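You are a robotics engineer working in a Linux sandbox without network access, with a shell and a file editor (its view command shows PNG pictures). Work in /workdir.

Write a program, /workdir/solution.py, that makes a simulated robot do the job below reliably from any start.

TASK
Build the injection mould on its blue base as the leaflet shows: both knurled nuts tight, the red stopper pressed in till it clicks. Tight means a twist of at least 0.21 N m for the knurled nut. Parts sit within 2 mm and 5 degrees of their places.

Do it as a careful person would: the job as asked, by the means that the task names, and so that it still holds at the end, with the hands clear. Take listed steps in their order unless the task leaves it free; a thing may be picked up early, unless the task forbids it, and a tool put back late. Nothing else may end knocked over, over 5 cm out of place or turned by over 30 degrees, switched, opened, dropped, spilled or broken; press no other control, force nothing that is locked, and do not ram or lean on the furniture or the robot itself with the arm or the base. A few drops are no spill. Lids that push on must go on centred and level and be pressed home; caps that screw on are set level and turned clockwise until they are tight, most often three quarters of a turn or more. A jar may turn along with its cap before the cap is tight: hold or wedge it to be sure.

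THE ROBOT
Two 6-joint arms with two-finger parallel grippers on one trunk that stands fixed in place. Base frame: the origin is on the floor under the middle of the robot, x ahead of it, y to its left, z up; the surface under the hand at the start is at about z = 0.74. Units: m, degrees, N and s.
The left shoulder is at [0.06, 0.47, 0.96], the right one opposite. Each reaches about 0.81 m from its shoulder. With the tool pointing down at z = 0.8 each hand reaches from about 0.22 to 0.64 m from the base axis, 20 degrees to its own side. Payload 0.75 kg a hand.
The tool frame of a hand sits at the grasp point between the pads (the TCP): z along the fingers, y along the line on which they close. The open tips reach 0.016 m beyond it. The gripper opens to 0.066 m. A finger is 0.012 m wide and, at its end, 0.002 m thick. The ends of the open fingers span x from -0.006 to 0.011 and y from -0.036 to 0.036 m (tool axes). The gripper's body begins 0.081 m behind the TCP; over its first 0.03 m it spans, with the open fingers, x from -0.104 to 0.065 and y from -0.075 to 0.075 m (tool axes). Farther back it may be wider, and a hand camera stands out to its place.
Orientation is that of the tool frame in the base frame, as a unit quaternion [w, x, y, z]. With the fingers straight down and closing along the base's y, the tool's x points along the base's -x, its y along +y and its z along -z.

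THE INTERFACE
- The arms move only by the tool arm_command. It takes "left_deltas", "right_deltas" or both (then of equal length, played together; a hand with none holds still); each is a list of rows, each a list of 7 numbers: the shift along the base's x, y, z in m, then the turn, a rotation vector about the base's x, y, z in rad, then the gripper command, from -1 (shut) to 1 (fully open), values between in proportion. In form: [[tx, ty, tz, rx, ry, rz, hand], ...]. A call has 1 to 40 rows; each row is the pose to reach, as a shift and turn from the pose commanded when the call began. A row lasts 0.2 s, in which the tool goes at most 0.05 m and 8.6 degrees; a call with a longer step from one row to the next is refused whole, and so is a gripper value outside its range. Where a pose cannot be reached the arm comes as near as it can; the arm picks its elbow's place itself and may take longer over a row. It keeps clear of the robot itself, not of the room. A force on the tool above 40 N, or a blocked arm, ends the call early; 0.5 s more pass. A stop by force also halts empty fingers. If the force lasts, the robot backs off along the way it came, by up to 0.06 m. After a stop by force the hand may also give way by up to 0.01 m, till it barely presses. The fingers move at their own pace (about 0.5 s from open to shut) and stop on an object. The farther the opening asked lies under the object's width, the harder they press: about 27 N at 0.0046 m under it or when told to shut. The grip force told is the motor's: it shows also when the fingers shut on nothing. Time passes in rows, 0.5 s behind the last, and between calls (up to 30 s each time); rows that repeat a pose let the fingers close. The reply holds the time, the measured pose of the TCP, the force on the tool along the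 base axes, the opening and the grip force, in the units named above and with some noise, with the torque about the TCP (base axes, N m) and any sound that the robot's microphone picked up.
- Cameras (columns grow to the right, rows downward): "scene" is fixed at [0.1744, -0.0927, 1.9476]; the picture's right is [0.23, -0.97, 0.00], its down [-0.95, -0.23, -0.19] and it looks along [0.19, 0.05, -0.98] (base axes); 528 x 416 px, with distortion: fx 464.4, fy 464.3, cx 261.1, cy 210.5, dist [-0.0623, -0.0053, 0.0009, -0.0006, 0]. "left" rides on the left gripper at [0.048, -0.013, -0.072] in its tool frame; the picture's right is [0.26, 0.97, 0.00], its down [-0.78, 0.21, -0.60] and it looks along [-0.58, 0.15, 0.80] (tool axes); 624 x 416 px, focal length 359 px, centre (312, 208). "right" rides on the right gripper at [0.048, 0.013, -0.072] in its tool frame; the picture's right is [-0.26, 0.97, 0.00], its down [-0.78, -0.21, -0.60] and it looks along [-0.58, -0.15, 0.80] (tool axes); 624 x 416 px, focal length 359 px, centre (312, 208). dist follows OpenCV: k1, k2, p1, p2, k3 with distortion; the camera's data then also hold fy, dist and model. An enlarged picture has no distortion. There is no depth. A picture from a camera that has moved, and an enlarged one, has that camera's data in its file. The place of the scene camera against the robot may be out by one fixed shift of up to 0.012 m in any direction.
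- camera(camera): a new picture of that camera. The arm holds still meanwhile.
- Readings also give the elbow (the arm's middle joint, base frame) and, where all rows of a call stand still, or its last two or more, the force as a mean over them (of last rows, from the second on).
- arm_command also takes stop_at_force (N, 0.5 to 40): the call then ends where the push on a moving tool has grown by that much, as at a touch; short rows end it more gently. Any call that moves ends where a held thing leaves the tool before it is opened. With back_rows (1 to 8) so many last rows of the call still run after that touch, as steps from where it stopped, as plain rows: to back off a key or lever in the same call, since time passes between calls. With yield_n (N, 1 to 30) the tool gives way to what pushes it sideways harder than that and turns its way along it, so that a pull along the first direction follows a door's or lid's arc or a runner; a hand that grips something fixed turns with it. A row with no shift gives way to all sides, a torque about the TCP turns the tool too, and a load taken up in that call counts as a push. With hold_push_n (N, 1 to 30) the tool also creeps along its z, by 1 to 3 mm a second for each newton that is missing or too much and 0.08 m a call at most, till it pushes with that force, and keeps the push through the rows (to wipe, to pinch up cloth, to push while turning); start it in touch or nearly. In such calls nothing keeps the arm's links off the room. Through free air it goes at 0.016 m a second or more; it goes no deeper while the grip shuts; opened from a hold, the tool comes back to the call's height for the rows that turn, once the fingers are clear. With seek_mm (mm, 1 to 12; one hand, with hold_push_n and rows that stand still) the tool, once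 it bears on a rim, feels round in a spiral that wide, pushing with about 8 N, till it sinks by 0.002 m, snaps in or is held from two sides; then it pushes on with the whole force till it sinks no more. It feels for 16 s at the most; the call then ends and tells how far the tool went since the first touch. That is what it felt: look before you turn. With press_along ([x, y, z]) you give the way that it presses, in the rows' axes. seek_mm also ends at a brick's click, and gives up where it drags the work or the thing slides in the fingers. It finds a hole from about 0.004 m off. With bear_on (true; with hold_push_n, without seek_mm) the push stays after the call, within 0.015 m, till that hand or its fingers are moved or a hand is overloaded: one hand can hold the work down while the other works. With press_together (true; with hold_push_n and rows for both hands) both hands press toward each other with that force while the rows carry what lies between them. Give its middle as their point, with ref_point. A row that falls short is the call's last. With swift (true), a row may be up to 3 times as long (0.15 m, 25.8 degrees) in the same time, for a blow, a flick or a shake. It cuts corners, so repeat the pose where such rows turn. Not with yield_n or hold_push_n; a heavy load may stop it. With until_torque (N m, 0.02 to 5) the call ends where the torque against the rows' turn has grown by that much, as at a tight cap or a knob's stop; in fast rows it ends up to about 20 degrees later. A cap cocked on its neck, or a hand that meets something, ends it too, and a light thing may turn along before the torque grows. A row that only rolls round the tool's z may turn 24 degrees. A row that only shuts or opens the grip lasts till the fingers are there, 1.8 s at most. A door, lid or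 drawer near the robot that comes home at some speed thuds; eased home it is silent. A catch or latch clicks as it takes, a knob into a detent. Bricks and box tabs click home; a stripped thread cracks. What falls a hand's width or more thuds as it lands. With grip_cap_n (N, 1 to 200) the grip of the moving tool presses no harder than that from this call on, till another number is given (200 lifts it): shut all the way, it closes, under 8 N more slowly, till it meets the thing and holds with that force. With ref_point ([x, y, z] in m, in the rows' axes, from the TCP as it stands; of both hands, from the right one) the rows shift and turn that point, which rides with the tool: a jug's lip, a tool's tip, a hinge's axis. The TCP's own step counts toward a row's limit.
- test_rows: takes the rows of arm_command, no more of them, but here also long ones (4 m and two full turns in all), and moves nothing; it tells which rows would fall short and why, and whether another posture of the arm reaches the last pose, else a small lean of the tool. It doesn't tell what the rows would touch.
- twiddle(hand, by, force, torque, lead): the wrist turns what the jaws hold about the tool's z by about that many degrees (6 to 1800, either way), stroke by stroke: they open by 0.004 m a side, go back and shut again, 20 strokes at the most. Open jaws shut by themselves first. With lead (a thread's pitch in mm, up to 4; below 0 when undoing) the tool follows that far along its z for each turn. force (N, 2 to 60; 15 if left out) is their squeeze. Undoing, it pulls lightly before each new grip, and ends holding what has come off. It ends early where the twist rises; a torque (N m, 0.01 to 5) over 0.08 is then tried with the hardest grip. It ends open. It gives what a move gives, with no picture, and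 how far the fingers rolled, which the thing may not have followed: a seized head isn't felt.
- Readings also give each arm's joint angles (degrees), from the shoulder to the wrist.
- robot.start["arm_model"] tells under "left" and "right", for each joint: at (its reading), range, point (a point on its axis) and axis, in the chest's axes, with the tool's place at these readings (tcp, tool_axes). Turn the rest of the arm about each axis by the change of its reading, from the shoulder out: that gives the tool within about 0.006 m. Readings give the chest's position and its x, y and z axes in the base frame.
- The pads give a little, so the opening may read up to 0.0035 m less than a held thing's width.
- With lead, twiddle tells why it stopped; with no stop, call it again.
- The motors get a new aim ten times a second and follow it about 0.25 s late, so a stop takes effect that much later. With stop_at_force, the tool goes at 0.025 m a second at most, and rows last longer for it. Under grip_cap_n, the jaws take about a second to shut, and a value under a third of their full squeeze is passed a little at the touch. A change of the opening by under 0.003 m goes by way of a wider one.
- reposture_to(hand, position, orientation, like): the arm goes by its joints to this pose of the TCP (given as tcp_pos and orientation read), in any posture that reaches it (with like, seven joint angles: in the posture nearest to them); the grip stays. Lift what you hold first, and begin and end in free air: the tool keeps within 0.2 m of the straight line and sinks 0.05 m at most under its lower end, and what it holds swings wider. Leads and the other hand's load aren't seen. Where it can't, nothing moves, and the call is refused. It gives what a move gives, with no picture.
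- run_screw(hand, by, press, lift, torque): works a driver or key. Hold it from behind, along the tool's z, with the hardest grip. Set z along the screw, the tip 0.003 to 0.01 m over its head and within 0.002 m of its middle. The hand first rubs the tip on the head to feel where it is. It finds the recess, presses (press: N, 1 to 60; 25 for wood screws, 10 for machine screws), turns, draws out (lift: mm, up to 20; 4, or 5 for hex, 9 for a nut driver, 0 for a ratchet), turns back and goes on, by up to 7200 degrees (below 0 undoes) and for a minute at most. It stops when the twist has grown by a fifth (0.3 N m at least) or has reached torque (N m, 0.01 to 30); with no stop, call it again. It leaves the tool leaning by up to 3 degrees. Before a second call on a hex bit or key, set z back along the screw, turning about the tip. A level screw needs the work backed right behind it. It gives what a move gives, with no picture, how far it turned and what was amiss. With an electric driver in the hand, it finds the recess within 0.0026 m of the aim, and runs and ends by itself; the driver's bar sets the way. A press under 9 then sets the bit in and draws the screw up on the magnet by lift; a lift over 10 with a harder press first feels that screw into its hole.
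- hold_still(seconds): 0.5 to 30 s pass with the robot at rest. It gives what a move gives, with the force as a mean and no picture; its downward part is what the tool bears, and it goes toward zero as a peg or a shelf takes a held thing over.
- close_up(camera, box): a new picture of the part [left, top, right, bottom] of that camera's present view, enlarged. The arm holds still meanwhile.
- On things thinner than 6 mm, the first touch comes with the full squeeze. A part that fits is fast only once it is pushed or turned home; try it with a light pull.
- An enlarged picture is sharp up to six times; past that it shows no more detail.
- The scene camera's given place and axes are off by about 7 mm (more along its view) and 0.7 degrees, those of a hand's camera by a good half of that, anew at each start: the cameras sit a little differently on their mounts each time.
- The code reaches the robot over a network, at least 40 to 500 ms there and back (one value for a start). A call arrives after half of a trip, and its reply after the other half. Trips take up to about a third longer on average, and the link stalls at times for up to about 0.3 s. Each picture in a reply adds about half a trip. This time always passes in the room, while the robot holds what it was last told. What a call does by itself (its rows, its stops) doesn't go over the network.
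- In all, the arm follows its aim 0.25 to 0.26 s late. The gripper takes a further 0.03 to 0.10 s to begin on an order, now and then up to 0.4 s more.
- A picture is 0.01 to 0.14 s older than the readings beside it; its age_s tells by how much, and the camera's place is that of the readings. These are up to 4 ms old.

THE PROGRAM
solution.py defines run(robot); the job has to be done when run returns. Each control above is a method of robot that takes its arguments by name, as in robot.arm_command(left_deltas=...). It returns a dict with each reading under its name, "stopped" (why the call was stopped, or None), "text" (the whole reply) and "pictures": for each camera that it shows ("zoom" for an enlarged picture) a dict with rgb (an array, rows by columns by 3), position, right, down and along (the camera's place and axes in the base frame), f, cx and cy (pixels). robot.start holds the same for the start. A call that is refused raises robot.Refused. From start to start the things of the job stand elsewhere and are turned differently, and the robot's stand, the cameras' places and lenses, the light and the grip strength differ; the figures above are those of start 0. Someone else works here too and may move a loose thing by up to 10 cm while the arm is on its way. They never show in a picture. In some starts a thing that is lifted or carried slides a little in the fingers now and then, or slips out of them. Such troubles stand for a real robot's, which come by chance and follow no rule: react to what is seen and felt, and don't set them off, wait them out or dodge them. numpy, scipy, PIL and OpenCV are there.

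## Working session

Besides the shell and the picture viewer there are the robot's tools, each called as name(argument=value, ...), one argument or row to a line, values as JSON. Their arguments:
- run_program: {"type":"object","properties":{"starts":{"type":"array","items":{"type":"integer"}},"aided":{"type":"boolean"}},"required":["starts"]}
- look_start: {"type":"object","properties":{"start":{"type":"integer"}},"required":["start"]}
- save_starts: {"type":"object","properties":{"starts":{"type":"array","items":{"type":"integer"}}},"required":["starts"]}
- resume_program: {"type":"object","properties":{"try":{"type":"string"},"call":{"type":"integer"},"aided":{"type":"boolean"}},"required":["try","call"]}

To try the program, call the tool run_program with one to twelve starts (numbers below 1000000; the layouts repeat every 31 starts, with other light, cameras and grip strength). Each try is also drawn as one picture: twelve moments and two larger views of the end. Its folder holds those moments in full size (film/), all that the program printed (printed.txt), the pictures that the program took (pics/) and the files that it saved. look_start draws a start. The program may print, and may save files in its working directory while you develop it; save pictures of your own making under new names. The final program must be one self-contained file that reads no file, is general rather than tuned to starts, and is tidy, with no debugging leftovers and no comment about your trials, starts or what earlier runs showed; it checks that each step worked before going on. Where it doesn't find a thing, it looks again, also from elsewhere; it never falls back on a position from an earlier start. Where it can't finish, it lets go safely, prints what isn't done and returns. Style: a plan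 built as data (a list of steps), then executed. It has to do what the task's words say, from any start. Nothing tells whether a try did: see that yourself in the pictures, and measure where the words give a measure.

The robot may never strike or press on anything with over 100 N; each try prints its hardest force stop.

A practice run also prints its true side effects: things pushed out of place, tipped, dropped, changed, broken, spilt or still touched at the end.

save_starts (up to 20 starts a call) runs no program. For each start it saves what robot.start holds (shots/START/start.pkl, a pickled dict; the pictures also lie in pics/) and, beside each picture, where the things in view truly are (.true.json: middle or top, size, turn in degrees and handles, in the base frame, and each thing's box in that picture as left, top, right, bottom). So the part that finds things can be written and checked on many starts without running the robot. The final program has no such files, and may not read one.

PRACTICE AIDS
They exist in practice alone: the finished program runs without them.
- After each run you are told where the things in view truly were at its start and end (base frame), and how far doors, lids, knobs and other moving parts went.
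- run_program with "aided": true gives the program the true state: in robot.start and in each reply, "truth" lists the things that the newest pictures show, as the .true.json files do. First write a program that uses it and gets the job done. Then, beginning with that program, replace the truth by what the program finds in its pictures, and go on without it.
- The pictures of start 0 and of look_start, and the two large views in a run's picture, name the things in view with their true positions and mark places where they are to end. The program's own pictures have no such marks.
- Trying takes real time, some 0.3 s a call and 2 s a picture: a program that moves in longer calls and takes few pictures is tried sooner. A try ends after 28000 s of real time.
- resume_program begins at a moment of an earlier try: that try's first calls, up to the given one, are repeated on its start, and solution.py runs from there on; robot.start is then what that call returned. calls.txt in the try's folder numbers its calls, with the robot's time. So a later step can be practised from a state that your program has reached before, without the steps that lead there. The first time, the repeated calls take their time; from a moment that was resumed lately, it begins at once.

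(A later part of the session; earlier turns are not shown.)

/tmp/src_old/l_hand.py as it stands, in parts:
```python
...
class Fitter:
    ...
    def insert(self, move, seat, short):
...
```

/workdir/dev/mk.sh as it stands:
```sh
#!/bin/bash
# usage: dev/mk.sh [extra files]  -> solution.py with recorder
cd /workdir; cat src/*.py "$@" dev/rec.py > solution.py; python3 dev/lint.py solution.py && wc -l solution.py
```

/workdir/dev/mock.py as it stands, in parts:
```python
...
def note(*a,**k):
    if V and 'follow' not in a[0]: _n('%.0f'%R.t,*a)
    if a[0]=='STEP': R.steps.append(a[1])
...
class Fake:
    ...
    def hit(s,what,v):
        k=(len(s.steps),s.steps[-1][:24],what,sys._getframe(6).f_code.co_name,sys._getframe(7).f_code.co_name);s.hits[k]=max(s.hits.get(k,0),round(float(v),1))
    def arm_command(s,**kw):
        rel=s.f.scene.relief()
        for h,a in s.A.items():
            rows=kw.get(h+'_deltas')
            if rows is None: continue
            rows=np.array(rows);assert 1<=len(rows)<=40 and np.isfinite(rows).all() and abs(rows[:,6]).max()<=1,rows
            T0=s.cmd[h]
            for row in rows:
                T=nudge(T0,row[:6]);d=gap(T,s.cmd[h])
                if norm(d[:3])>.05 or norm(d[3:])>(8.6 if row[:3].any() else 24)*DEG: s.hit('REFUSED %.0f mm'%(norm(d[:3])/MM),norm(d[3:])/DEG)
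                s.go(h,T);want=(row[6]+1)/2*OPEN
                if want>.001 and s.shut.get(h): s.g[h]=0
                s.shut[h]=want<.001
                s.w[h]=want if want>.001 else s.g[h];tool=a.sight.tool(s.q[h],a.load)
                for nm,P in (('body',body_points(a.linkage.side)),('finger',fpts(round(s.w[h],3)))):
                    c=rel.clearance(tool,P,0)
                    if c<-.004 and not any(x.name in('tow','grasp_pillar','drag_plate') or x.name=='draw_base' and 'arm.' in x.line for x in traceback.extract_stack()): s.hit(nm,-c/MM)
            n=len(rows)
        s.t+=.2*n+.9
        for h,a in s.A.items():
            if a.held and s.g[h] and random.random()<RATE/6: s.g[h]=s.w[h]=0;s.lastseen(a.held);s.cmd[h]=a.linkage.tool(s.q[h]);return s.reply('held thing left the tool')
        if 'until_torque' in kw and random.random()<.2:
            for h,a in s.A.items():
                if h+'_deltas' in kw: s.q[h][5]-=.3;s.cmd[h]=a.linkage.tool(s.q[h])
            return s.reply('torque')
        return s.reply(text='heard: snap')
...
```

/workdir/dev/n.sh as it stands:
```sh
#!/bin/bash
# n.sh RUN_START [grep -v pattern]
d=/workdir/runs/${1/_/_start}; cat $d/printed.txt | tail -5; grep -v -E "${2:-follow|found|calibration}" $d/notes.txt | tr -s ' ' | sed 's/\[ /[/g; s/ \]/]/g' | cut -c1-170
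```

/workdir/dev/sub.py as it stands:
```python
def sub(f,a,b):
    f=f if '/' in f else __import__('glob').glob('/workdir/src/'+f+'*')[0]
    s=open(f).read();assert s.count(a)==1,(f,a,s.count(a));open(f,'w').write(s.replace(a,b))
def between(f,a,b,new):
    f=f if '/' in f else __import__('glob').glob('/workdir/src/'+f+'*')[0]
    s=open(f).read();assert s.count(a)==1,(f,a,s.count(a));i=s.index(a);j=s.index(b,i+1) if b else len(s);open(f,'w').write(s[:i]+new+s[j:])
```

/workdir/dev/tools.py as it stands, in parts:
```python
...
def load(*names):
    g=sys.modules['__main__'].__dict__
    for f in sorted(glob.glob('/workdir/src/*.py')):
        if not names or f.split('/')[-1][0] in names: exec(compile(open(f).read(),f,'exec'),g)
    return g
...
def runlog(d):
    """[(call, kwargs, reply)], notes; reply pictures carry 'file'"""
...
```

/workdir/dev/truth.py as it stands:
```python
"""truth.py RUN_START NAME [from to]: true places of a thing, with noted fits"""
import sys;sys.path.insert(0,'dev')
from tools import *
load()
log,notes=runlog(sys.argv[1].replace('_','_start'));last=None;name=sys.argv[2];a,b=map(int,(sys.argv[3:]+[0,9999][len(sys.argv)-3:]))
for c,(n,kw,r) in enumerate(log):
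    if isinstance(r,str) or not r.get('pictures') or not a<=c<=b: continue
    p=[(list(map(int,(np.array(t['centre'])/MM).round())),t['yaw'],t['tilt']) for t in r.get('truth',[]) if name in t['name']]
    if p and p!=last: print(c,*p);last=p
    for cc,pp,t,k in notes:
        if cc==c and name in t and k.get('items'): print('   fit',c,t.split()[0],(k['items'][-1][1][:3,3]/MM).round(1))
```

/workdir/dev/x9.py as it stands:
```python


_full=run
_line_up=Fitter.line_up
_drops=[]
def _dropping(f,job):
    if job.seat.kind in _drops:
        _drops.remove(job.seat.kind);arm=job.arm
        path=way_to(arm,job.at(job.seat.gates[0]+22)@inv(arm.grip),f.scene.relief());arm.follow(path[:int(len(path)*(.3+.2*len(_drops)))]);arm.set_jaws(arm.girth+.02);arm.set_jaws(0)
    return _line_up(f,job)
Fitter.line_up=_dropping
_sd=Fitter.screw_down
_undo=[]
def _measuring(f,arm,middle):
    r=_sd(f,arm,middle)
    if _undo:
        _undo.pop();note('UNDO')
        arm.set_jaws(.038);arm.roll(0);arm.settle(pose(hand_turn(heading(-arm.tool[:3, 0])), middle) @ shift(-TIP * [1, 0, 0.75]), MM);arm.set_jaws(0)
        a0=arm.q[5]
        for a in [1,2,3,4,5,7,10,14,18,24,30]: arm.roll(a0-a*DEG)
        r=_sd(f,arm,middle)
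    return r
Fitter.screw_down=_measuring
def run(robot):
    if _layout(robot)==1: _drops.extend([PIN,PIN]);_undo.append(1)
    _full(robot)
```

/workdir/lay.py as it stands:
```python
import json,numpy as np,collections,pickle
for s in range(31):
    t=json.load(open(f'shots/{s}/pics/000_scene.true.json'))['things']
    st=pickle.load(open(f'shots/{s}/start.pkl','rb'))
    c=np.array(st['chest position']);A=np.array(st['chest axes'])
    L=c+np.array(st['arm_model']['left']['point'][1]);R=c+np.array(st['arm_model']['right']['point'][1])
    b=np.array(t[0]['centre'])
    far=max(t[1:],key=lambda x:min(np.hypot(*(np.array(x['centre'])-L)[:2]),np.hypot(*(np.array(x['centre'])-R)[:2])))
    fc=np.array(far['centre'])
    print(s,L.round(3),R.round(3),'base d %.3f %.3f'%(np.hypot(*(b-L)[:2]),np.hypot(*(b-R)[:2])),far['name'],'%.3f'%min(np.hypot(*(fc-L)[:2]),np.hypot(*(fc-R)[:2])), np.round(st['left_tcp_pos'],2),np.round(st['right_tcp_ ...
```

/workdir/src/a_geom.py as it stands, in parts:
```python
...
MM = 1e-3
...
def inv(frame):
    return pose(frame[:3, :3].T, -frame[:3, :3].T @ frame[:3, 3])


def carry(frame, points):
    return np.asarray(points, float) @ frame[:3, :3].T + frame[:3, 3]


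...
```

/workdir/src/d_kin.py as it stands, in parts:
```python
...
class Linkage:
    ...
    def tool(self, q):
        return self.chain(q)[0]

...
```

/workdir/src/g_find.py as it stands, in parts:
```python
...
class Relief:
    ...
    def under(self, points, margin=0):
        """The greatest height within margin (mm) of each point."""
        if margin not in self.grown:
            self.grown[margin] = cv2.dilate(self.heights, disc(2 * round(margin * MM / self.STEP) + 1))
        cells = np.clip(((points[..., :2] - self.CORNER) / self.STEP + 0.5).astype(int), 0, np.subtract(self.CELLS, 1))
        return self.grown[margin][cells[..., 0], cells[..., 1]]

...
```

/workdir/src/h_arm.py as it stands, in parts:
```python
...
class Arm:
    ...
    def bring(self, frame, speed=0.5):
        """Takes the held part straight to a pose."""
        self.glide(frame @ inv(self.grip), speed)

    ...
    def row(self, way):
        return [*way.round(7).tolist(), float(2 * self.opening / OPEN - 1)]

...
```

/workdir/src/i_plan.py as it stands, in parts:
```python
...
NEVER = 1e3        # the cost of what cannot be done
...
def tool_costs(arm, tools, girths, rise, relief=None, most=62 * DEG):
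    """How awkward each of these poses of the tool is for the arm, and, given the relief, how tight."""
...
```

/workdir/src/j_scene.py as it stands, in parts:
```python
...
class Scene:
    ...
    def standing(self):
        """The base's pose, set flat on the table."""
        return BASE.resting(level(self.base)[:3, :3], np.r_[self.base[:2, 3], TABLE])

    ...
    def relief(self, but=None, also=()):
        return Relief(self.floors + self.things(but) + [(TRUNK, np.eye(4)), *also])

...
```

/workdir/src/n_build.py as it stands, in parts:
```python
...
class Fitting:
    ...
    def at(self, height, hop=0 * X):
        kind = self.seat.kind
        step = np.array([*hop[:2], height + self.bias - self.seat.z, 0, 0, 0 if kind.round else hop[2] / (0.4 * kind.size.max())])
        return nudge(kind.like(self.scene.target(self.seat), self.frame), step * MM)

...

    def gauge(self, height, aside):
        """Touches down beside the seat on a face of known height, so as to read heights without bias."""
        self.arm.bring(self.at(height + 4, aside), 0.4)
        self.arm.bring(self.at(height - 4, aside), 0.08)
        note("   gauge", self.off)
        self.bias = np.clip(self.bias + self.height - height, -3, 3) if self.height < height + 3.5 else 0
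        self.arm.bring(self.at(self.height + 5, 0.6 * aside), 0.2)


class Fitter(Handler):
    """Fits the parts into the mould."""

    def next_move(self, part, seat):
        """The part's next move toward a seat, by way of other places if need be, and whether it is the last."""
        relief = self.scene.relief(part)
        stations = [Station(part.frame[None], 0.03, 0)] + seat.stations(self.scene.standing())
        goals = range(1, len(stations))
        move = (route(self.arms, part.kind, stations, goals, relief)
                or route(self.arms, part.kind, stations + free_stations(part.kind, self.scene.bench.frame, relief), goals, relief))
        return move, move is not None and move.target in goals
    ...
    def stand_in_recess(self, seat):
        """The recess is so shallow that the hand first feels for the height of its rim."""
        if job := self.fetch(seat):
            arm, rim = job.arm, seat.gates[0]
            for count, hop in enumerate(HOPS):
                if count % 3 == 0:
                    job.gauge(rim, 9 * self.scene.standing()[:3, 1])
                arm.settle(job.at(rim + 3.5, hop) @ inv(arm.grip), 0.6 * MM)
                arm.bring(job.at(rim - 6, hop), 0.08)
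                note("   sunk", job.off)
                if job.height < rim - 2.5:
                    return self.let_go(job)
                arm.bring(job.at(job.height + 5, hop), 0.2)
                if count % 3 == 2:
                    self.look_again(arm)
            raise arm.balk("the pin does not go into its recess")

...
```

```bash
cd /workdir; export OMP_NUM_THREADS=1; python3 - <<'E'
import sys;sys.path.insert(0,'dev')
from sub import *
sub('dev/mock.py',"x.name in('tow',","x.name in('screw_down','tow',")
sub('dev/mock.py',"s.hit(nm,-c/MM)","s.hit(nm,-c/MM);V and print('HIT',nm,c,[x.name for x in traceback.extract_stack()][-7:],'row',row[:3]/MM,'w',s.w[h],(P[(carry(tool,P)[:,2]-rel.under(carry(tool,P))).argmin()]/MM).round(),tool[:3,2:].T.round(3).tolist())")
E
for s in 7 11; do python3 dev/mock.py $s 2>&1 | grep -B1 HIT | head -8 | cut -c1-300 > /tmp/o$s & done; wait; cat /tmp/o7 /tmp/o11; for s in 23 6; do python3 dev/mock.py $s 2>&1 | grep -B1 HIT | head -5 | cut -c1-300 > /tmp/o$s & done; wait; cat /tmp/o23 /tmp/o6
```

```text
51    settled 1.0 [-0.03 -0.03 -0.05 -0.01  0.    0.01]
HIT finger -0.02642287204851934 ['put_in', 'fetch', 'pick', 'pick', 'set_jaws', 'drive', 'arm_command'] row [0. 0. 0.] w 0.0559 [  8. -31.  16.] [[0.118, 0.501, -0.857], [0.511, -0.007, 0.789]]
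545    settled 1.0 [-0.09 -0.01 -0.01 -0.03  0.34 -0.01]
HIT finger -0.024303305992013025 ['lay_centred', 'fetch', 'pick', 'pick', 'set_jaws', 'drive', 'arm_command'] row [0. 0. 0.] w 0.056 [ -3. -31.  16.] [[-0.005, 0.096, -0.995], [0.511, -0.473, 0.763]]
36    settled 1.0 [-0.08  0.08 -0.05  0.14 -0.17 -0.27]
HIT finger -0.012641788034724932 ['<genexpr>', 'shift_part', 'pick', 'pick', 'set_jaws', 'drive', 'arm_command'] row [0. 0. 0.] w 0.026 [11. 16.  1.] [[0.026, 0.093, -0.995], [0.284, 0.029, 0.78]]
271   mould 0.7 100 [0. 0. 0. 0. 0. 0.]
HIT finger -0.004818867628204937 ['stand_in_recess', 'gauge', 'bring', 'glide', 'follow', 'drive', 'arm_command'] row [ -9.365  -2.399 -17.613] w 0.006 [ 24.   8. -38.] [[0.034, -0.34, -0.94], [0.342, -0.088, 0.833]]
HIT finger -0.010052190573388908 ['stand_in_recess', 'gauge', 'bring', 'glide', 'follow', 'drive', 'arm_command'] row [-11.229  -2.648 -22.883] w 0.006 [ 24.   8. -38.] [[0.034, -0.34, -0.94], [0.34, -0.088, 0.827]]
HIT finger -0.01237829231344445 ['stand_in_recess', 'gauge', 'bring', 'glide', 'follow', 'drive', 'arm_command'] row [-12.058  -2.76  -25.226] w 0.006 [ 24.   8. -38.] [[0.034, -0.341, -0.94], [0.339, -0.088, 0.825]]
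HIT finger -0.012959298605437763 ['stand_in_recess', 'gauge', 'bring', 'glide', 'follow', 'drive', 'arm_command'] row [-12.266  -2.786 -25.812] w 0.006 [ 24.   8. -38.] [[0.034, -0.341, -0.94], [0.339, -0.088, 0.825]]
```

```bash
cd /workdir; export OMP_NUM_THREADS=1; python3 - <<'E'
import sys;sys.path.insert(0,'dev')
from sub import *
between('n_build','    def gauge(','\n\nclass Fitter','''    def gauge(self, height):
        """Touches down beside the seat on a face of known height, if there is room, so as to read heights without bias."""
        arm, asides = self.arm, np.outer((9, -9), self.scene.standing()[:3, 1])
        costs = tool_costs(arm, [self.at(height, aside) for aside in asides] @ inv(arm.grip), arm.girth, 0, self.scene.relief())
        if costs.min() < NEVER:
            aside = asides[costs.argmin()]
            arm.bring(self.at(max(self.height, height + 4), aside), 0.4)
            arm.bring(self.at(height + 4, aside), 0.4)
            arm.bring(self.at(height - 4, aside), 0.08)
            note("   gauge", self.off)
            self.bias = np.clip(self.bias + self.height - height, -3, 3) if self.height < height + 3.5 else 0
            arm.bring(self.at(self.height + 5, 0.6 * aside), 0.2)
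''')
sub('n_build','job.gauge(rim, 9 * self.scene.standing()[:3, 1])','job.gauge(rim)')
sub('n_build','''        arm, asides = self.arm, np.outer((9, -9), self.scene.standing()[:3, 1])
        costs = tool_costs(arm, [self.at(height, aside) for aside in asides] @ inv(arm.grip), arm.girth, 0, self.scene.relief())
''','''        arm, asides = self.arm, np.outer((9, -9), self.scene.standing()[:3, 1])
        tools = [[self.at(height, share * aside) for aside in asides] for share in (0.5, 1)] @ inv(arm.grip)
        costs = tool_costs(arm, tools, arm.girth, 0, self.scene.relief()).sum(0)
''')
sub('n_build','''            arm.bring(self.at(max(self.height, height + 4), aside), 0.4)
''','')
E
python3 dev/mock.py 6 20 & python3 dev/mock.py -f 0.08 1 5 2>&1 | grep -v Trouble | cut -c1-200; wait; dev/mk.sh dev/lay.py dev/x9.py
```

```text
=== start 6
The mould is built.
sim 895 s, 87 pics, cpu 26 {'draw the base within easy re': 2}
=== start 20
The mould is built.
sim 1154 s, 108 pics, cpu 32 {'draw the base within easy re': 4, 'put the first spacer block o': 2, 'put the retainer plate over ': 2, 'put the core plate on the pi': 2, 'screw the second knurled nut': 2, 'press the stopper in till it': 2}
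=== start 1
The mould is built.
sim 1393 s, 173 pics, cpu 44 {'draw the base within easy re': 9, 'put the first spacer block o': 2, 'stand the second ejector pin': 2, 'put the retainer plate over ': 2, 'put the second core insert i'
=== start 5
The mould is built.
sim 1415 s, 146 pics, cpu 39 {'draw the base within easy re': 7, 'put the first spacer block o': 3, 'put the ejector plate on the': 2, 'put the second return spring': 2, 'put the second core insert i'
2375 solution.py
```

run_program(
  starts=[1,52,51,40],
  aided=true,
)

```text
start 1: the program ran to its end; ended at 1285 s after 779 calls; force stops 0; side effects: none; picture: runs/024_start1/film.png
truly, at the start (base frame, m): mould base middle [0.518, -0.015, 0.803], turned -84.0 degrees; ejector plate middle [0.336, 0.093, 0.751], turned -84.0 degrees; retainer plate middle [0.445, 0.457, 0.744], turned 44.0 degrees; core plate middle [0.595, 0.2, 0.756], turned -90.0 degrees; cavity plate middle [0.39, -0.25, 0.758], turned -90.0 degrees; top plate middle [0.566, -0.325, 0.754], turned 80.0 degrees; spacer block middle [0.4, 0.08, 0.766], turned 169.0 degrees; ejector pin middle [0.46, 0.345, 0.779], turned -90.0 degrees; return spring middle [0.659, 0.311, 0.751], turned -143.0 degrees; core insert middle [0.544, 0.3, 0.757], turned 39.0 degrees; guide bush middle [0.648, -0.252, 0.763], turned -25.0 degrees; spacer block middle [0.345, -0.026, 0.761], turned -103.0 degrees; ejector pin middle [0.46, 0.285, 0.779], turned -90.0 degrees; return spring middle [0.575, 0.106, 0.759], turned -56.0 degrees; core insert middle [0.71, 0.313, 0.749], turned 22.0 degrees; guide bush middle [0.679, -0.436, 0.755], turned 78.0 degrees
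truly, at the end (base frame, m): mould base middle [0.343, 0.005, 0.803], turned -90.0 degrees; core plate middle [0.343, 0.005, 0.809], turned -89.0 degrees; cavity plate middle [0.343, 0.004, 0.827], turned -90.0 degrees; top plate middle [0.566, -0.325, 0.754], turned 79.0 degrees; ejector pin middle [0.343, 0.022, 0.795], turned -133.0 degrees; core insert middle [0.343, -0.013, 0.818], turned 7.0 degrees; guide bush middle [0.648, -0.252, 0.763], turned -25.0 degrees; spacer block middle [0.343, -0.053, 0.779], turned 91.0 degrees; ejector pin middle [0.343, -0.012, 0.795], turned -118.0 degrees; core insert middle [0.343, 0.021, 0.818], turned -62.0 degrees; guide bush middle [0.679, -0.436, 0.755], turned 78.0 degrees; sprue bush middle [0.308, -0.267, 0.756], turned -132.0 degrees; locating ring middle [0.305, -0.325, 0.75], turned 77.0 degrees; knurled nut middle [0.455, -0.5, 0.747], turned -96.0 degrees; knurled nut middle [0.46, -0.441, 0.755], turned -127.0 degrees; dust stopper middle [0.352, -0.433, 0.757], turned -49.0 degrees
Trouble: the spacer block is not where it was
Trouble: the ejector pin slipped out of the fingers
Trouble: the ejector pin has moved
Trouble: the ejector pin slipped out of the fingers
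Trouble: the cavity plate does not sit right
Trouble: the cavity plate does not sit right
Trouble: the cavity plate does not sit right
Trouble: the cavity plate does not sit right
Trouble: the cavity plate does not sit right
Trouble: the cavity plate does not sit right
Trouble: the cavity plate does not sit right
Trouble: the cavity plate does not sit right
Trouble: the cavity plate does not sit right
Trouble: the cavity plate does not sit right
Trouble: the cavity plate does not sit right
Trouble: the cavity plate does not sit right
Trouble: the cavity plate does not sit right
Trouble: the cavity plate does not sit right
Trouble: the cavity plate does not sit right
Trouble: the cavity plate does not sit right
Trouble: the cavity plate does not sit right
Trouble: the cavity plate does not sit right
Trouble: the cavity plate does not sit right
Trouble: the cavity plate does not sit right
Not done: lay the cavity plate on the core plate
Not done: put the first guide bush on its pillar
Not done: put the second guide bush on its pillar
Not done: put the top plate on the bushes
Not done: screw the first knurled nut tight
Not done: screw the second knurled nut tight
Not done: put the sprue bush into the top plate
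Not done: put the locating ring round the sprue bush
Not done: press the stopper in till it clicks

start 52: the program ran to its end; ended at 1305 s after 740 calls; force stops 0; side effects: none; picture: runs/024_start52/film.png
truly, at the start (base frame, m): mould base middle [0.461, 0.006, 0.803], turned -87.0 degrees; ejector plate middle [0.303, 0.18, 0.753], turned 16.0 degrees; retainer plate middle [0.335, 0.37, 0.752], turned -90.0 degrees; core plate middle [0.545, 0.25, 0.756], turned -90.0 degrees; cavity plate middle [0.34, -0.2, 0.758], turned -90.0 degrees; top plate middle [0.545, -0.2, 0.754], turned -90.0 degrees; spacer block middle [0.467, 0.168, 0.769], turned -39.0 degrees; ejector pin middle [0.41, 0.395, 0.779], turned -90.0 degrees; return spring middle [0.673, 0.373, 0.751], turned -92.0 degrees; core insert middle [0.649, 0.466, 0.749], turned -129.0 degrees; guide bush middle [0.559, -0.328, 0.763], turned 7.0 degrees; spacer block middle [0.366, 0.475, 0.761], turned -101.0 degrees; ejector pin middle [0.41, 0.335, 0.779], turned -90.0 degrees; return spring middle [0.33, 0.111, 0.751], turned -164.0 degrees; core insert middle [0.623, 0.374, 0.75], turned 98.0 degrees; guide bush middle [0.619, -0.273, 0.755], turned -83.0 degrees
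truly, at the end (base frame, m): mould base middle [0.29, 0.034, 0.803], turned -88.0 degrees; ejector plate middle [0.29, 0.034, 0.763], turned -88.0 degrees; retainer plate middle [0.29, 0.033, 0.772], turned 92.0 degrees; core plate middle [0.29, 0.034, 0.809], turned -87.0 degrees; cavity plate middle [0.291, 0.034, 0.827], turned -87.0 degrees; top plate middle [0.291, 0.035, 0.843], turned -88.0 degrees; spacer block middle [0.293, -0.024, 0.779], turned -88.0 degrees; spacer block middle [0.288, 0.092, 0.779], turned 92.0 degrees; sprue bush middle [0.29, 0.034, 0.847], turned 20.0 degrees; locating ring middle [0.29, 0.034, 0.854], turned -61.0 degrees; knurled nut middle [0.288, 0.092, 0.856], turned -15.0 degrees; knurled nut middle [0.292, -0.024, 0.856], turned 70.0 degrees; dust stopper middle [0.29, 0.034, 0.866], turned 101.0 degrees; ejector parts board middle [0.435, 0.3, 0.75], turned -90.0 degrees; cavity parts board middle [0.435, -0.25, 0.75], turned -90.0 degrees
Trouble: the arm was stopped: stopped in row 14 (left hand): the held thing left the tool; the commanded pose is now the measured one
Trouble: the arm was stopped: stopped in row 8 (left hand): the held thing left the tool; the commanded pose is now the measured one
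Trouble: the cavity plate does not sit right
Trouble: the arm was stopped: stopped in row 11 (right hand): the held thing left the tool; the commanded pose is now the measured one
The mould is built.

start 51: the program ran to its end; ended at 1317 s after 657 calls; force stops 0; side effects: none; picture: runs/024_start51/film.png
truly, at the start (base frame, m): mould base middle [0.568, -0.082, 0.803], turned -87.0 degrees; ejector plate middle [0.443, 0.049, 0.752], turned -127.0 degrees; retainer plate middle [0.435, 0.27, 0.752], turned -90.0 degrees; core plate middle [0.645, 0.15, 0.756], turned -90.0 degrees; cavity plate middle [0.454, -0.406, 0.758], turned 21.0 degrees; top plate middle [0.645, -0.3, 0.754], turned -90.0 degrees; spacer block middle [0.538, 0.16, 0.769], turned -90.0 degrees; ejector pin middle [0.51, 0.295, 0.779], turned -90.0 degrees; return spring middle [0.445, -0.026, 0.751], turned 68.0 degrees; core insert middle [0.741, 0.297, 0.749], turned 143.0 degrees; guide bush middle [0.375, -0.307, 0.763], turned -56.0 degrees; spacer block middle [0.579, 0.089, 0.769], turned 3.0 degrees; ejector pin middle [0.51, 0.235, 0.779], turned -90.0 degrees; return spring middle [0.544, 0.072, 0.759], turned -72.0 degrees; core insert middle [0.41, 0.373, 0.749], turned 6.0 degrees; guide bush middle [0.71, -0.38, 0.755], turned 76.0 degrees
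truly, at the end (base frame, m): mould base middle [0.391, -0.104, 0.803], turned -92.0 degrees; retainer plate middle [0.391, -0.104, 0.772], turned -92.0 degrees; core plate middle [0.391, -0.104, 0.809], turned -92.0 degrees; cavity plate middle [0.391, -0.104, 0.827], turned 88.0 degrees; top plate middle [0.392, -0.104, 0.843], turned -92.0 degrees; spacer block middle [0.393, -0.045, 0.779], turned -92.0 degrees; spacer block middle [0.389, -0.162, 0.779], turned 88.0 degrees; sprue bush middle [0.391, -0.103, 0.847], turned -90.0 degrees; locating ring middle [0.391, -0.103, 0.854], turned -33.0 degrees; knurled nut middle [0.389, -0.162, 0.856], turned 86.0 degrees; knurled nut middle [0.393, -0.046, 0.856], turned 69.0 degrees; dust stopper middle [0.391, -0.103, 0.866], turned -45.0 degrees; cavity parts board middle [0.535, -0.35, 0.75], turned -90.0 degrees
The mould is built.

start 40: the program ran to its end; ended at 1510 s after 764 calls; force stops 0; side effects: none; picture: runs/024_start40/film.png
truly, at the start (base frame, m): mould base middle [0.547, -0.04, 0.803], turned -86.0 degrees; ejector plate middle [0.435, 0.185, 0.753], turned -90.0 degrees; retainer plate middle [0.435, 0.32, 0.752], turned -90.0 degrees; core plate middle [0.645, 0.2, 0.756], turned -90.0 degrees; cavity plate middle [0.44, -0.25, 0.758], turned -90.0 degrees; top plate middle [0.437, -0.478, 0.746], turned -177.0 degrees; spacer block middle [0.443, 0.048, 0.761], turned 129.0 degrees; ejector pin middle [0.51, 0.345, 0.779], turned -90.0 degrees; return spring middle [0.741, 0.371, 0.751], turned 109.0 degrees; core insert middle [0.445, 0.424, 0.749], turned -79.0 degrees; guide bush middle [0.371, -0.045, 0.755], turned -39.0 degrees; spacer block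 middle [0.575, 0.073, 0.762], turned -84.0 degrees; ejector pin middle [0.51, 0.285, 0.779], turned -90.0 degrees; return spring middle [0.584, 0.275, 0.759], turned 158.0 degrees; core insert middle [0.531, 0.406, 0.749], turned -163.0 degrees; guide bush middle [0.34, -0.332, 0.749], turned -88.0 degrees
truly, at the end (base frame, m): mould base middle [0.39, 0.004, 0.803], turned -89.0 degrees; retainer plate middle [0.39, 0.003, 0.772], turned 91.0 degrees; core plate middle [0.39, 0.003, 0.809], turned -89.0 degrees; cavity plate middle [0.39, 0.003, 0.827], turned -88.0 degrees; top plate middle [0.39, 0.004, 0.843], turned 92.0 degrees; sprue bush middle [0.39, 0.004, 0.847], turned -160.0 degrees; locating ring middle [0.39, 0.004, 0.854], turned -141.0 degrees; knurled nut middle [0.391, -0.054, 0.856], turned -17.0 degrees; knurled nut middle [0.389, 0.062, 0.856], turned 91.0 degrees; dust stopper middle [0.39, 0.004, 0.866], turned 6.0 degrees; cavity parts board middle [0.535, -0.3, 0.75], turned -90.0 degrees
Trouble: the spacer block is not where it was
Trouble: the arm was stopped: stopped in row 14 (right hand): the held thing left the tool; the commanded pose is now the measured one
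The mould is built.
```

```bash
cd /workdir; dev/n.sh 024_1 'follow|roll|vantage|calib|route|sunk' | awk '/lay the cavity plate on the core plate 1$/{p=1} p' | cut -c1-130 | head -44; dev/n.sh 024_1 | grep -E "seated cav|hover" | tail -12; python3 dev/truth.py 024_1 "cavity plate" | grep -v fit | tail -8;  python3 dev/truth.py 024_1 "mould base" | grep -v fit | tail -4; for r in 52 51 40; do dev/n.sh 024_$r | grep -E "seated cav|hover|TRUE cav|real"; done
```

```text
 768.3 c368 p93 STEP lay the cavity plate on the core plate 1
 778.1 c371 p94 confirm cavity plate 0.82 [-1.84 -0.48 -0.57 0.16 -0.72 0.13]
 780.3 c372 p94 settled 1.00 [-0.78 -1.22 -0.56 0.03 0.09 -0.25]
 784.1 c374 p94 gripped cavity plate 56.10 of 56.00 21.90
 789.5 c376 p95 grip cavity plate 0.79 [0.35 0.14 0.73 0.31 -0.08 0.03]
 789.5 c377 p96 mould 0.48 78.01 [2.3 2.88 2.61 0.42 0.24 0.2]
 805.3 c385 p97 grip cavity plate 0.80 [-0.03 -0.02 0.06 -0.03 -0.74 0.09]
 805.3 c386 p98 mould 0.56 23.15 [-0.63 0.31 -0.04 -0. -0.13 0.29]
 817.3 c395 p98 settled 1.37 [-0.31 -0.05 -0.36 0.22 0.41 -0.07]
 817.3 c395 p98 hover [-0.38 -0.02 79.68]
 822.6 c399 p99 mould 0.67 52.25 [-1.4 -3.24 0.49 -0.08 0.18 -0.19]
 822.6 c399 p99 seated cavity plate 0.74 [1.12 0.15 0.25 -0.26 -0.13 0.17]
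 822.6 c399 p99 TROUBLE Trouble('the cavity plate does not sit right')
 822.6 c399 p99 STEP lay the cavity plate on the core plate 2
 833.1 c402 p100 confirm cavity plate 0.64 [-0.29 1.24 -1.87 -0.08 0.12 -0.1]
 833.1 c403 p101 mould 0.68 37.81 [-0.39 1.2 -0.9 -0.07 -0.02 -0.2]
 835.5 c404 p101 settled 1.00 [0.05 0.41 -0.94 -0.16 -0.38 -0.05]
 839.1 c406 p101 gripped cavity plate 55.90 of 56.00 21.70
 839.1 c407 p102 grip cavity plate 0.80 [-0.33 -0.27 -0.29 0.02 -0.18 0.03]
 842.3 c410 p103 grip cavity plate 0.81 [0.02 -0.02 -0.05 0.06 0.52 -0.06]
 842.3 c411 p104 mould 0.61 12.29 [-0.63 -0.14 -0. 0.01 -0.03 -0.1]
 860.0 c425 p104 settled 1.60 [0.49 -0.77 0.96 -0.33 -0.02 0.12]
 860.0 c425 p104 hover [0.49 -0.82 78.24]
 865.0 c429 p105 mould 0.67 48.47 [0.59 -0.34 -0.59 -0.01 -0.02 0.18]
 865.0 c429 p105 seated cavity plate 0.76 [-2.15 -0.83 0.05 0.22 -0.09 -0.15]
 865.0 c429 p105 TROUBLE Trouble('the cavity plate does not sit right')
 865.0 c429 p105 STEP lay the cavity plate on the core plate 3
 867.8 c431 p106 confirm cavity plate 0.63 [-0.07 -0.05 -0.52 -0.13 -0.09 -0.01]
 867.8 c432 p107 mould 0.65 36.03 [-0.02 0.46 -0.69 -0.1 -0.03 -0.03]
 870.2 c433 p107 settled 1.00 [0.24 -0.35 -0.46 -0.29 0.08 0.12]
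 874.0 c435 p107 gripped cavity plate 55.90 of 56.00 22.10
 874.0 c436 p108 grip cavity plate 0.79 [-0.23 -0.31 -0.69 -0.36 0.02 0.14]
 877.0 c439 p109 grip cavity plate 0.79 [-0.01 -0. -0. 0.02 0.1 -0.]
 877.0 c440 p110 mould 0.58 10.99 [-0.51 -0.14 -0. 0.01 -0.02 -0.08]
 887.6 c448 p110 settled 1.32 [0.39 -0.1 -1.46 -0.05 -0.18 -0.07]
 887.6 c448 p110 hover [0.42 -0.11 76.5]
 892.7 c452 p111 mould 0.62 50.69 [0.75 -0.1 -0.26 -0.05 0.02 -0.02]
 892.7 c452 p111 seated cavity plate 0.76 [-2.05 -0.74 -0.46 0.2 -0.09 -0.05]
 892.7 c452 p111 TROUBLE Trouble('the cavity plate does not sit right')
 892.7 c452 p111 STEP lay the cavity plate on the core plate 4
 895.4 c454 p112 confirm cavity plate 0.63 [-0.09 0.24 -0.37 -0.11 -0.07 0.06]
 895.4 c455 p113 mould 0.63 34.58 [0.08 0.28 0.64 0.17 -0.04 -0.03]
 897.9 c456 p113 settled 1.00 [-0.16 -0.37 -0.47 0. 0.09 0.12]
 901.0 c458 p113 gripped cavity plate 55.90 of 56.00 21.80
1146.6 c667 p182 hover [0.04 -0.32 78.47]
1151.5 c671 p183 seated cavity plate 0.77 [-2.15 -0.53 -0.42 0.08 -0.11 0.18]
1166.7 c684 p188 hover [0.21 -0.03 78.45]
1171.8 c688 p189 seated cavity plate 0.76 [-2.48 -0.78 -0.61 0.09 -0.07 0.03]
1185.6 c700 p194 hover [-0.24 -0.27 78.2]
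1190.5 c704 p195 seated cavity plate 0.77 [-2.17 0.08 -0.81 0.14 -0.06 -0.04]
1221.2 c729 p200 hover [0.24 -0.48 80.29]
1226.2 c733 p201 seated cavity plate 0.69 [-1.7 -0.36 -0.05 0.92 -0.82 -0.54]
1251.5 c754 p206 hover [0.55 -0. 77.96]
1256.6 c758 p207 seated cavity plate 0.76 [-2.24 -0.62 -0.53 -0.05 -0.08 0.07]
1275.4 c774 p212 hover [-0.24 -0.33 75.86]
1280.4 c778 p213 seated cavity plate 0.77 [-1.99 0.19 -0.83 0.31 -0.06 0.02]
714 ([344, 4, 830], -90.0, 0)
733 ([344, 3, 827], -91.0, 0)
740 ([343, 3, 827], -90.0, 0)
743 ([344, 3, 831], -90.0, 0)
758 ([344, 3, 827], -89.0, 0)
765 ([344, 3, 827], -90.0, 0)
768 ([344, 4, 830], -90.0, 0)
778 ([343, 4, 827], -90.0, 0)
0 ([518, -15, 803], -84.0, 0)
106 ([343, 5, 803], -90.0, 0)
 671.1 c355 p81 hover [0.28 0.07 78.65]
 675.9 c359 p82 seated cavity plate 0.80 [-0.85 -0.8 -0.07 -0.03 0.17 0.44]
 699.6 c375 p87 hover [0.36 0.08 80.11]
 704.0 c379 p88 seated cavity plate 0.76 [0.6 -0.06 -0.03 -0.12 -0.34 -0.09]
 704.0 c379 p88 TRUE cavity plate [1. -0.04] [77. 97.] 0 -1.00
1304.7 c740 p133 real 2353 s cpu 61 s
 767.2 c371 p88 hover [-0.04 -0.15 80.62]
 772.0 c375 p89 seated cavity plate 0.81 [-0.07 -0.26 -0.29 -0.01 0.13 0.1]
 772.0 c375 p89 TRUE cavity plate [0. 0.] [77. 97.] 0 180.00
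1317.1 c657 p131 real 2188 s cpu 57 s
 790.2 c361 p89 hover [0.14 0.08 79.42]
 795.5 c365 p90 seated cavity plate 0.77 [0.41 -0.22 -0.34 -0.06 0.14 -0.16]
 795.5 c365 p90 TRUE cavity plate [0. 0.] [77. 97.] 0 0.00
1509.7 c764 p133 real 2650 s cpu 69 s
```

```bash
cd /workdir; export OMP_NUM_THREADS=1; cat > /tmp/a.py <<'E'
import sys;sys.path.insert(0,'dev')
from tools import *
load()
log,notes=runlog('024_start1');B=None
for c,p,t,kw in notes:
    if 395<c<500 and kw.get('items'):
        n,f=kw['items'][0]
        if n=='mould base': B=f;print(c,p,'mould',(carry(f,[0,0,.024])/MM).round(1),t.split()[1:3])
        elif B is not None: print(c,p,t.split()[0],'plate',(f[:3,3]/MM).round(1))
E
python3 /tmp/a.py | head -34; dev/n.sh 024_1 'xxx' | grep -E " c(429|43[3-9]|44[0-9]|45[0-2]) " | grep -E "follow|route" | cut -c1-170; python3 dev/v.py 024_1 107 110 111
```

```text
399 99 mould [339.6   9.8 828.4] ['0.67', '52.25']
399 99 seated plate [339.5  10.9 827.5]
402 100 confirm plate [339.2  12.2 825.7]
403 101 mould [339.2  11.  827. ] ['0.68', '37.81']
407 102 grip plate [337.5  13.9 823.3]
410 103 grip plate [338.9  10.6 826.6]
411 104 mould [338.5  10.9 827. ] ['0.61', '12.29']
429 105 mould [339.1  10.5 827.3] ['0.67', '48.47']
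429 105 seated plate [340.    8.4 826.3]
431 106 confirm plate [339.9   8.3 825.7]
432 107 mould [339.1  11.  827.2] ['0.65', '36.03']
436 108 grip plate [338.6  10.  823.4]
439 109 grip plate [338.9  11.7 827.1]
440 110 mould [338.6  10.9 827.2] ['0.58', '10.99']
452 111 mould [339.4  10.7 827.6] ['0.62', '50.69']
452 111 seated plate [340.2   8.7 826.1]
454 112 confirm plate [340.1   9.  825.7]
455 113 mould [339.4  10.9 828.5] ['0.63', '34.58']
459 114 grip plate [338.7  10.7 823.3]
462 115 grip plate [339.2  10.5 828. ]
463 116 mould [338.8  10.7 828.5] ['0.66', '17.18']
472 117 mould [339.2  10.6 827.5] ['0.68', '49.66']
472 117 seated plate [339.9   8.5 826.2]
474 118 confirm plate [340.1   8.7 825.8]
475 119 mould [339.5  10.6 828.4] ['0.66', '36.41']
479 120 grip plate [338.5  10.6 823.3]
482 121 grip plate [339.3  11.  826. ]
483 122 mould [338.9  10.4 828.4] ['0.63', '15.19']
491 123 mould [339.3  10.6 827.5] ['0.67', '47.75']
491 123 seated plate [340.1   8.2 826.3]
493 124 confirm plate [339.9   8.2 825.5]
494 125 mould [339.3  10.8 828.4] ['0.65', '35.84']
498 126 grip plate [338.5  10.4 823.3]
 865.0 c429 p105 route cavity plate [0, 1] 3.80 left lean 0 0 slack 57 60 roll 31 31 tip [0. 0. -7.5] checked 2 2
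 870.2 c433 p107 follow left 5 miss [0.3 -0.4 -0.3] [0. -0.05 0.17 0.01 -0.35 0.02] F [0.3, -0.5, 3.0] w 66.0 
 872.4 c434 p107 follow left 6 miss [-0. -0.1 -0.1] [0. -0.03 0.06 -0.04 -0.1 0.02] F [-0.4, -0.7, 1.3] w 66.0 
 875.5 c437 p108 follow left 2 miss [0.5 -0.8 1.4] [-0.03 -0.12 -0.03 0.08 -0.15 0.01] F [4.7, -8.4, -5.8] w 55.9 
 877.0 c438 p108 follow left 3 miss [-0.2 0.6 -0.1] [0.01 -0.04 0.09 0.01 0.07 -0.] F [2.0, -2.4, -6.5] w 55.9 
 878.8 c441 p110 follow left 2 miss [-0.1 -0.5 0.3] [0.02 -0.02 -0.01 -0.17 -0.09 0.02] F [-0.4, 0.6, -4.5] w 55.9 
 880.0 c442 p110 follow left 2 miss [0.3 -0.8 0.1] [0.02 -0. -0.01 -0.12 -0.22 0.01] F [0.7, -1.9, -4.2] w 55.9 
 881.3 c443 p110 follow left 2 miss [0.2 -0.8 0.2] [-0. -0.03 0.02 -0.06 -0.24 -0.] F [0.6, -1.2, -4.4] w 55.9 
 882.6 c444 p110 follow left 2 miss [0.3 -0.8 0.1] [0. 0.01 -0.01 -0.06 -0.24 0.] F [1.4, -3.6, -4.3] w 55.9 
 883.9 c445 p110 follow left 2 miss [0.4 -0.8 0.1] [0. -0.03 0.04 -0.05 -0.3 0.] F [2.2, -3.1, -3.0] w 55.9 
 885.1 c446 p110 follow left 2 miss [0.3 -1. 0.4] [-0.01 -0.03 -0.01 -0.06 -0.26 -0.] F [-0.1, 1.8, -2.5] w 55.9 
 886.4 c447 p110 follow left 2 miss [0.5 -0.9 0.] [-0.01 -0.01 0.03 0. -0.34 -0.01] F [1.8, -2.5, -4.8] w 55.9 
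 887.6 c448 p110 follow left 2 miss [0.5 -0.2 -1.3] [0. 0.15 -0.02 0.08 -0.19 0.01] F [-0.8, 1.7, -2.8] w 55.9 
 890.8 c450 p110 follow left 6 miss [0.2 0.4 -0.8] [0.01 -0.03 0.22 0.08 -0.21 -0.01] F [-0.5, -0.6, -2.4] w 66.0 
 892.7 c451 p110 follow left 5 miss [-0. -0.5 -1.2] [0.03 -0.01 0.27 -0.16 -0.47 0.29] F [3.0, -6.3, -0.8] w 66.0 
 892.7 c452 p111 route cavity plate [0, 1] 3.80 left lean 0 0 slack 58 60 roll 31 31 tip [0. 0. -7.5] checked 2 2
```

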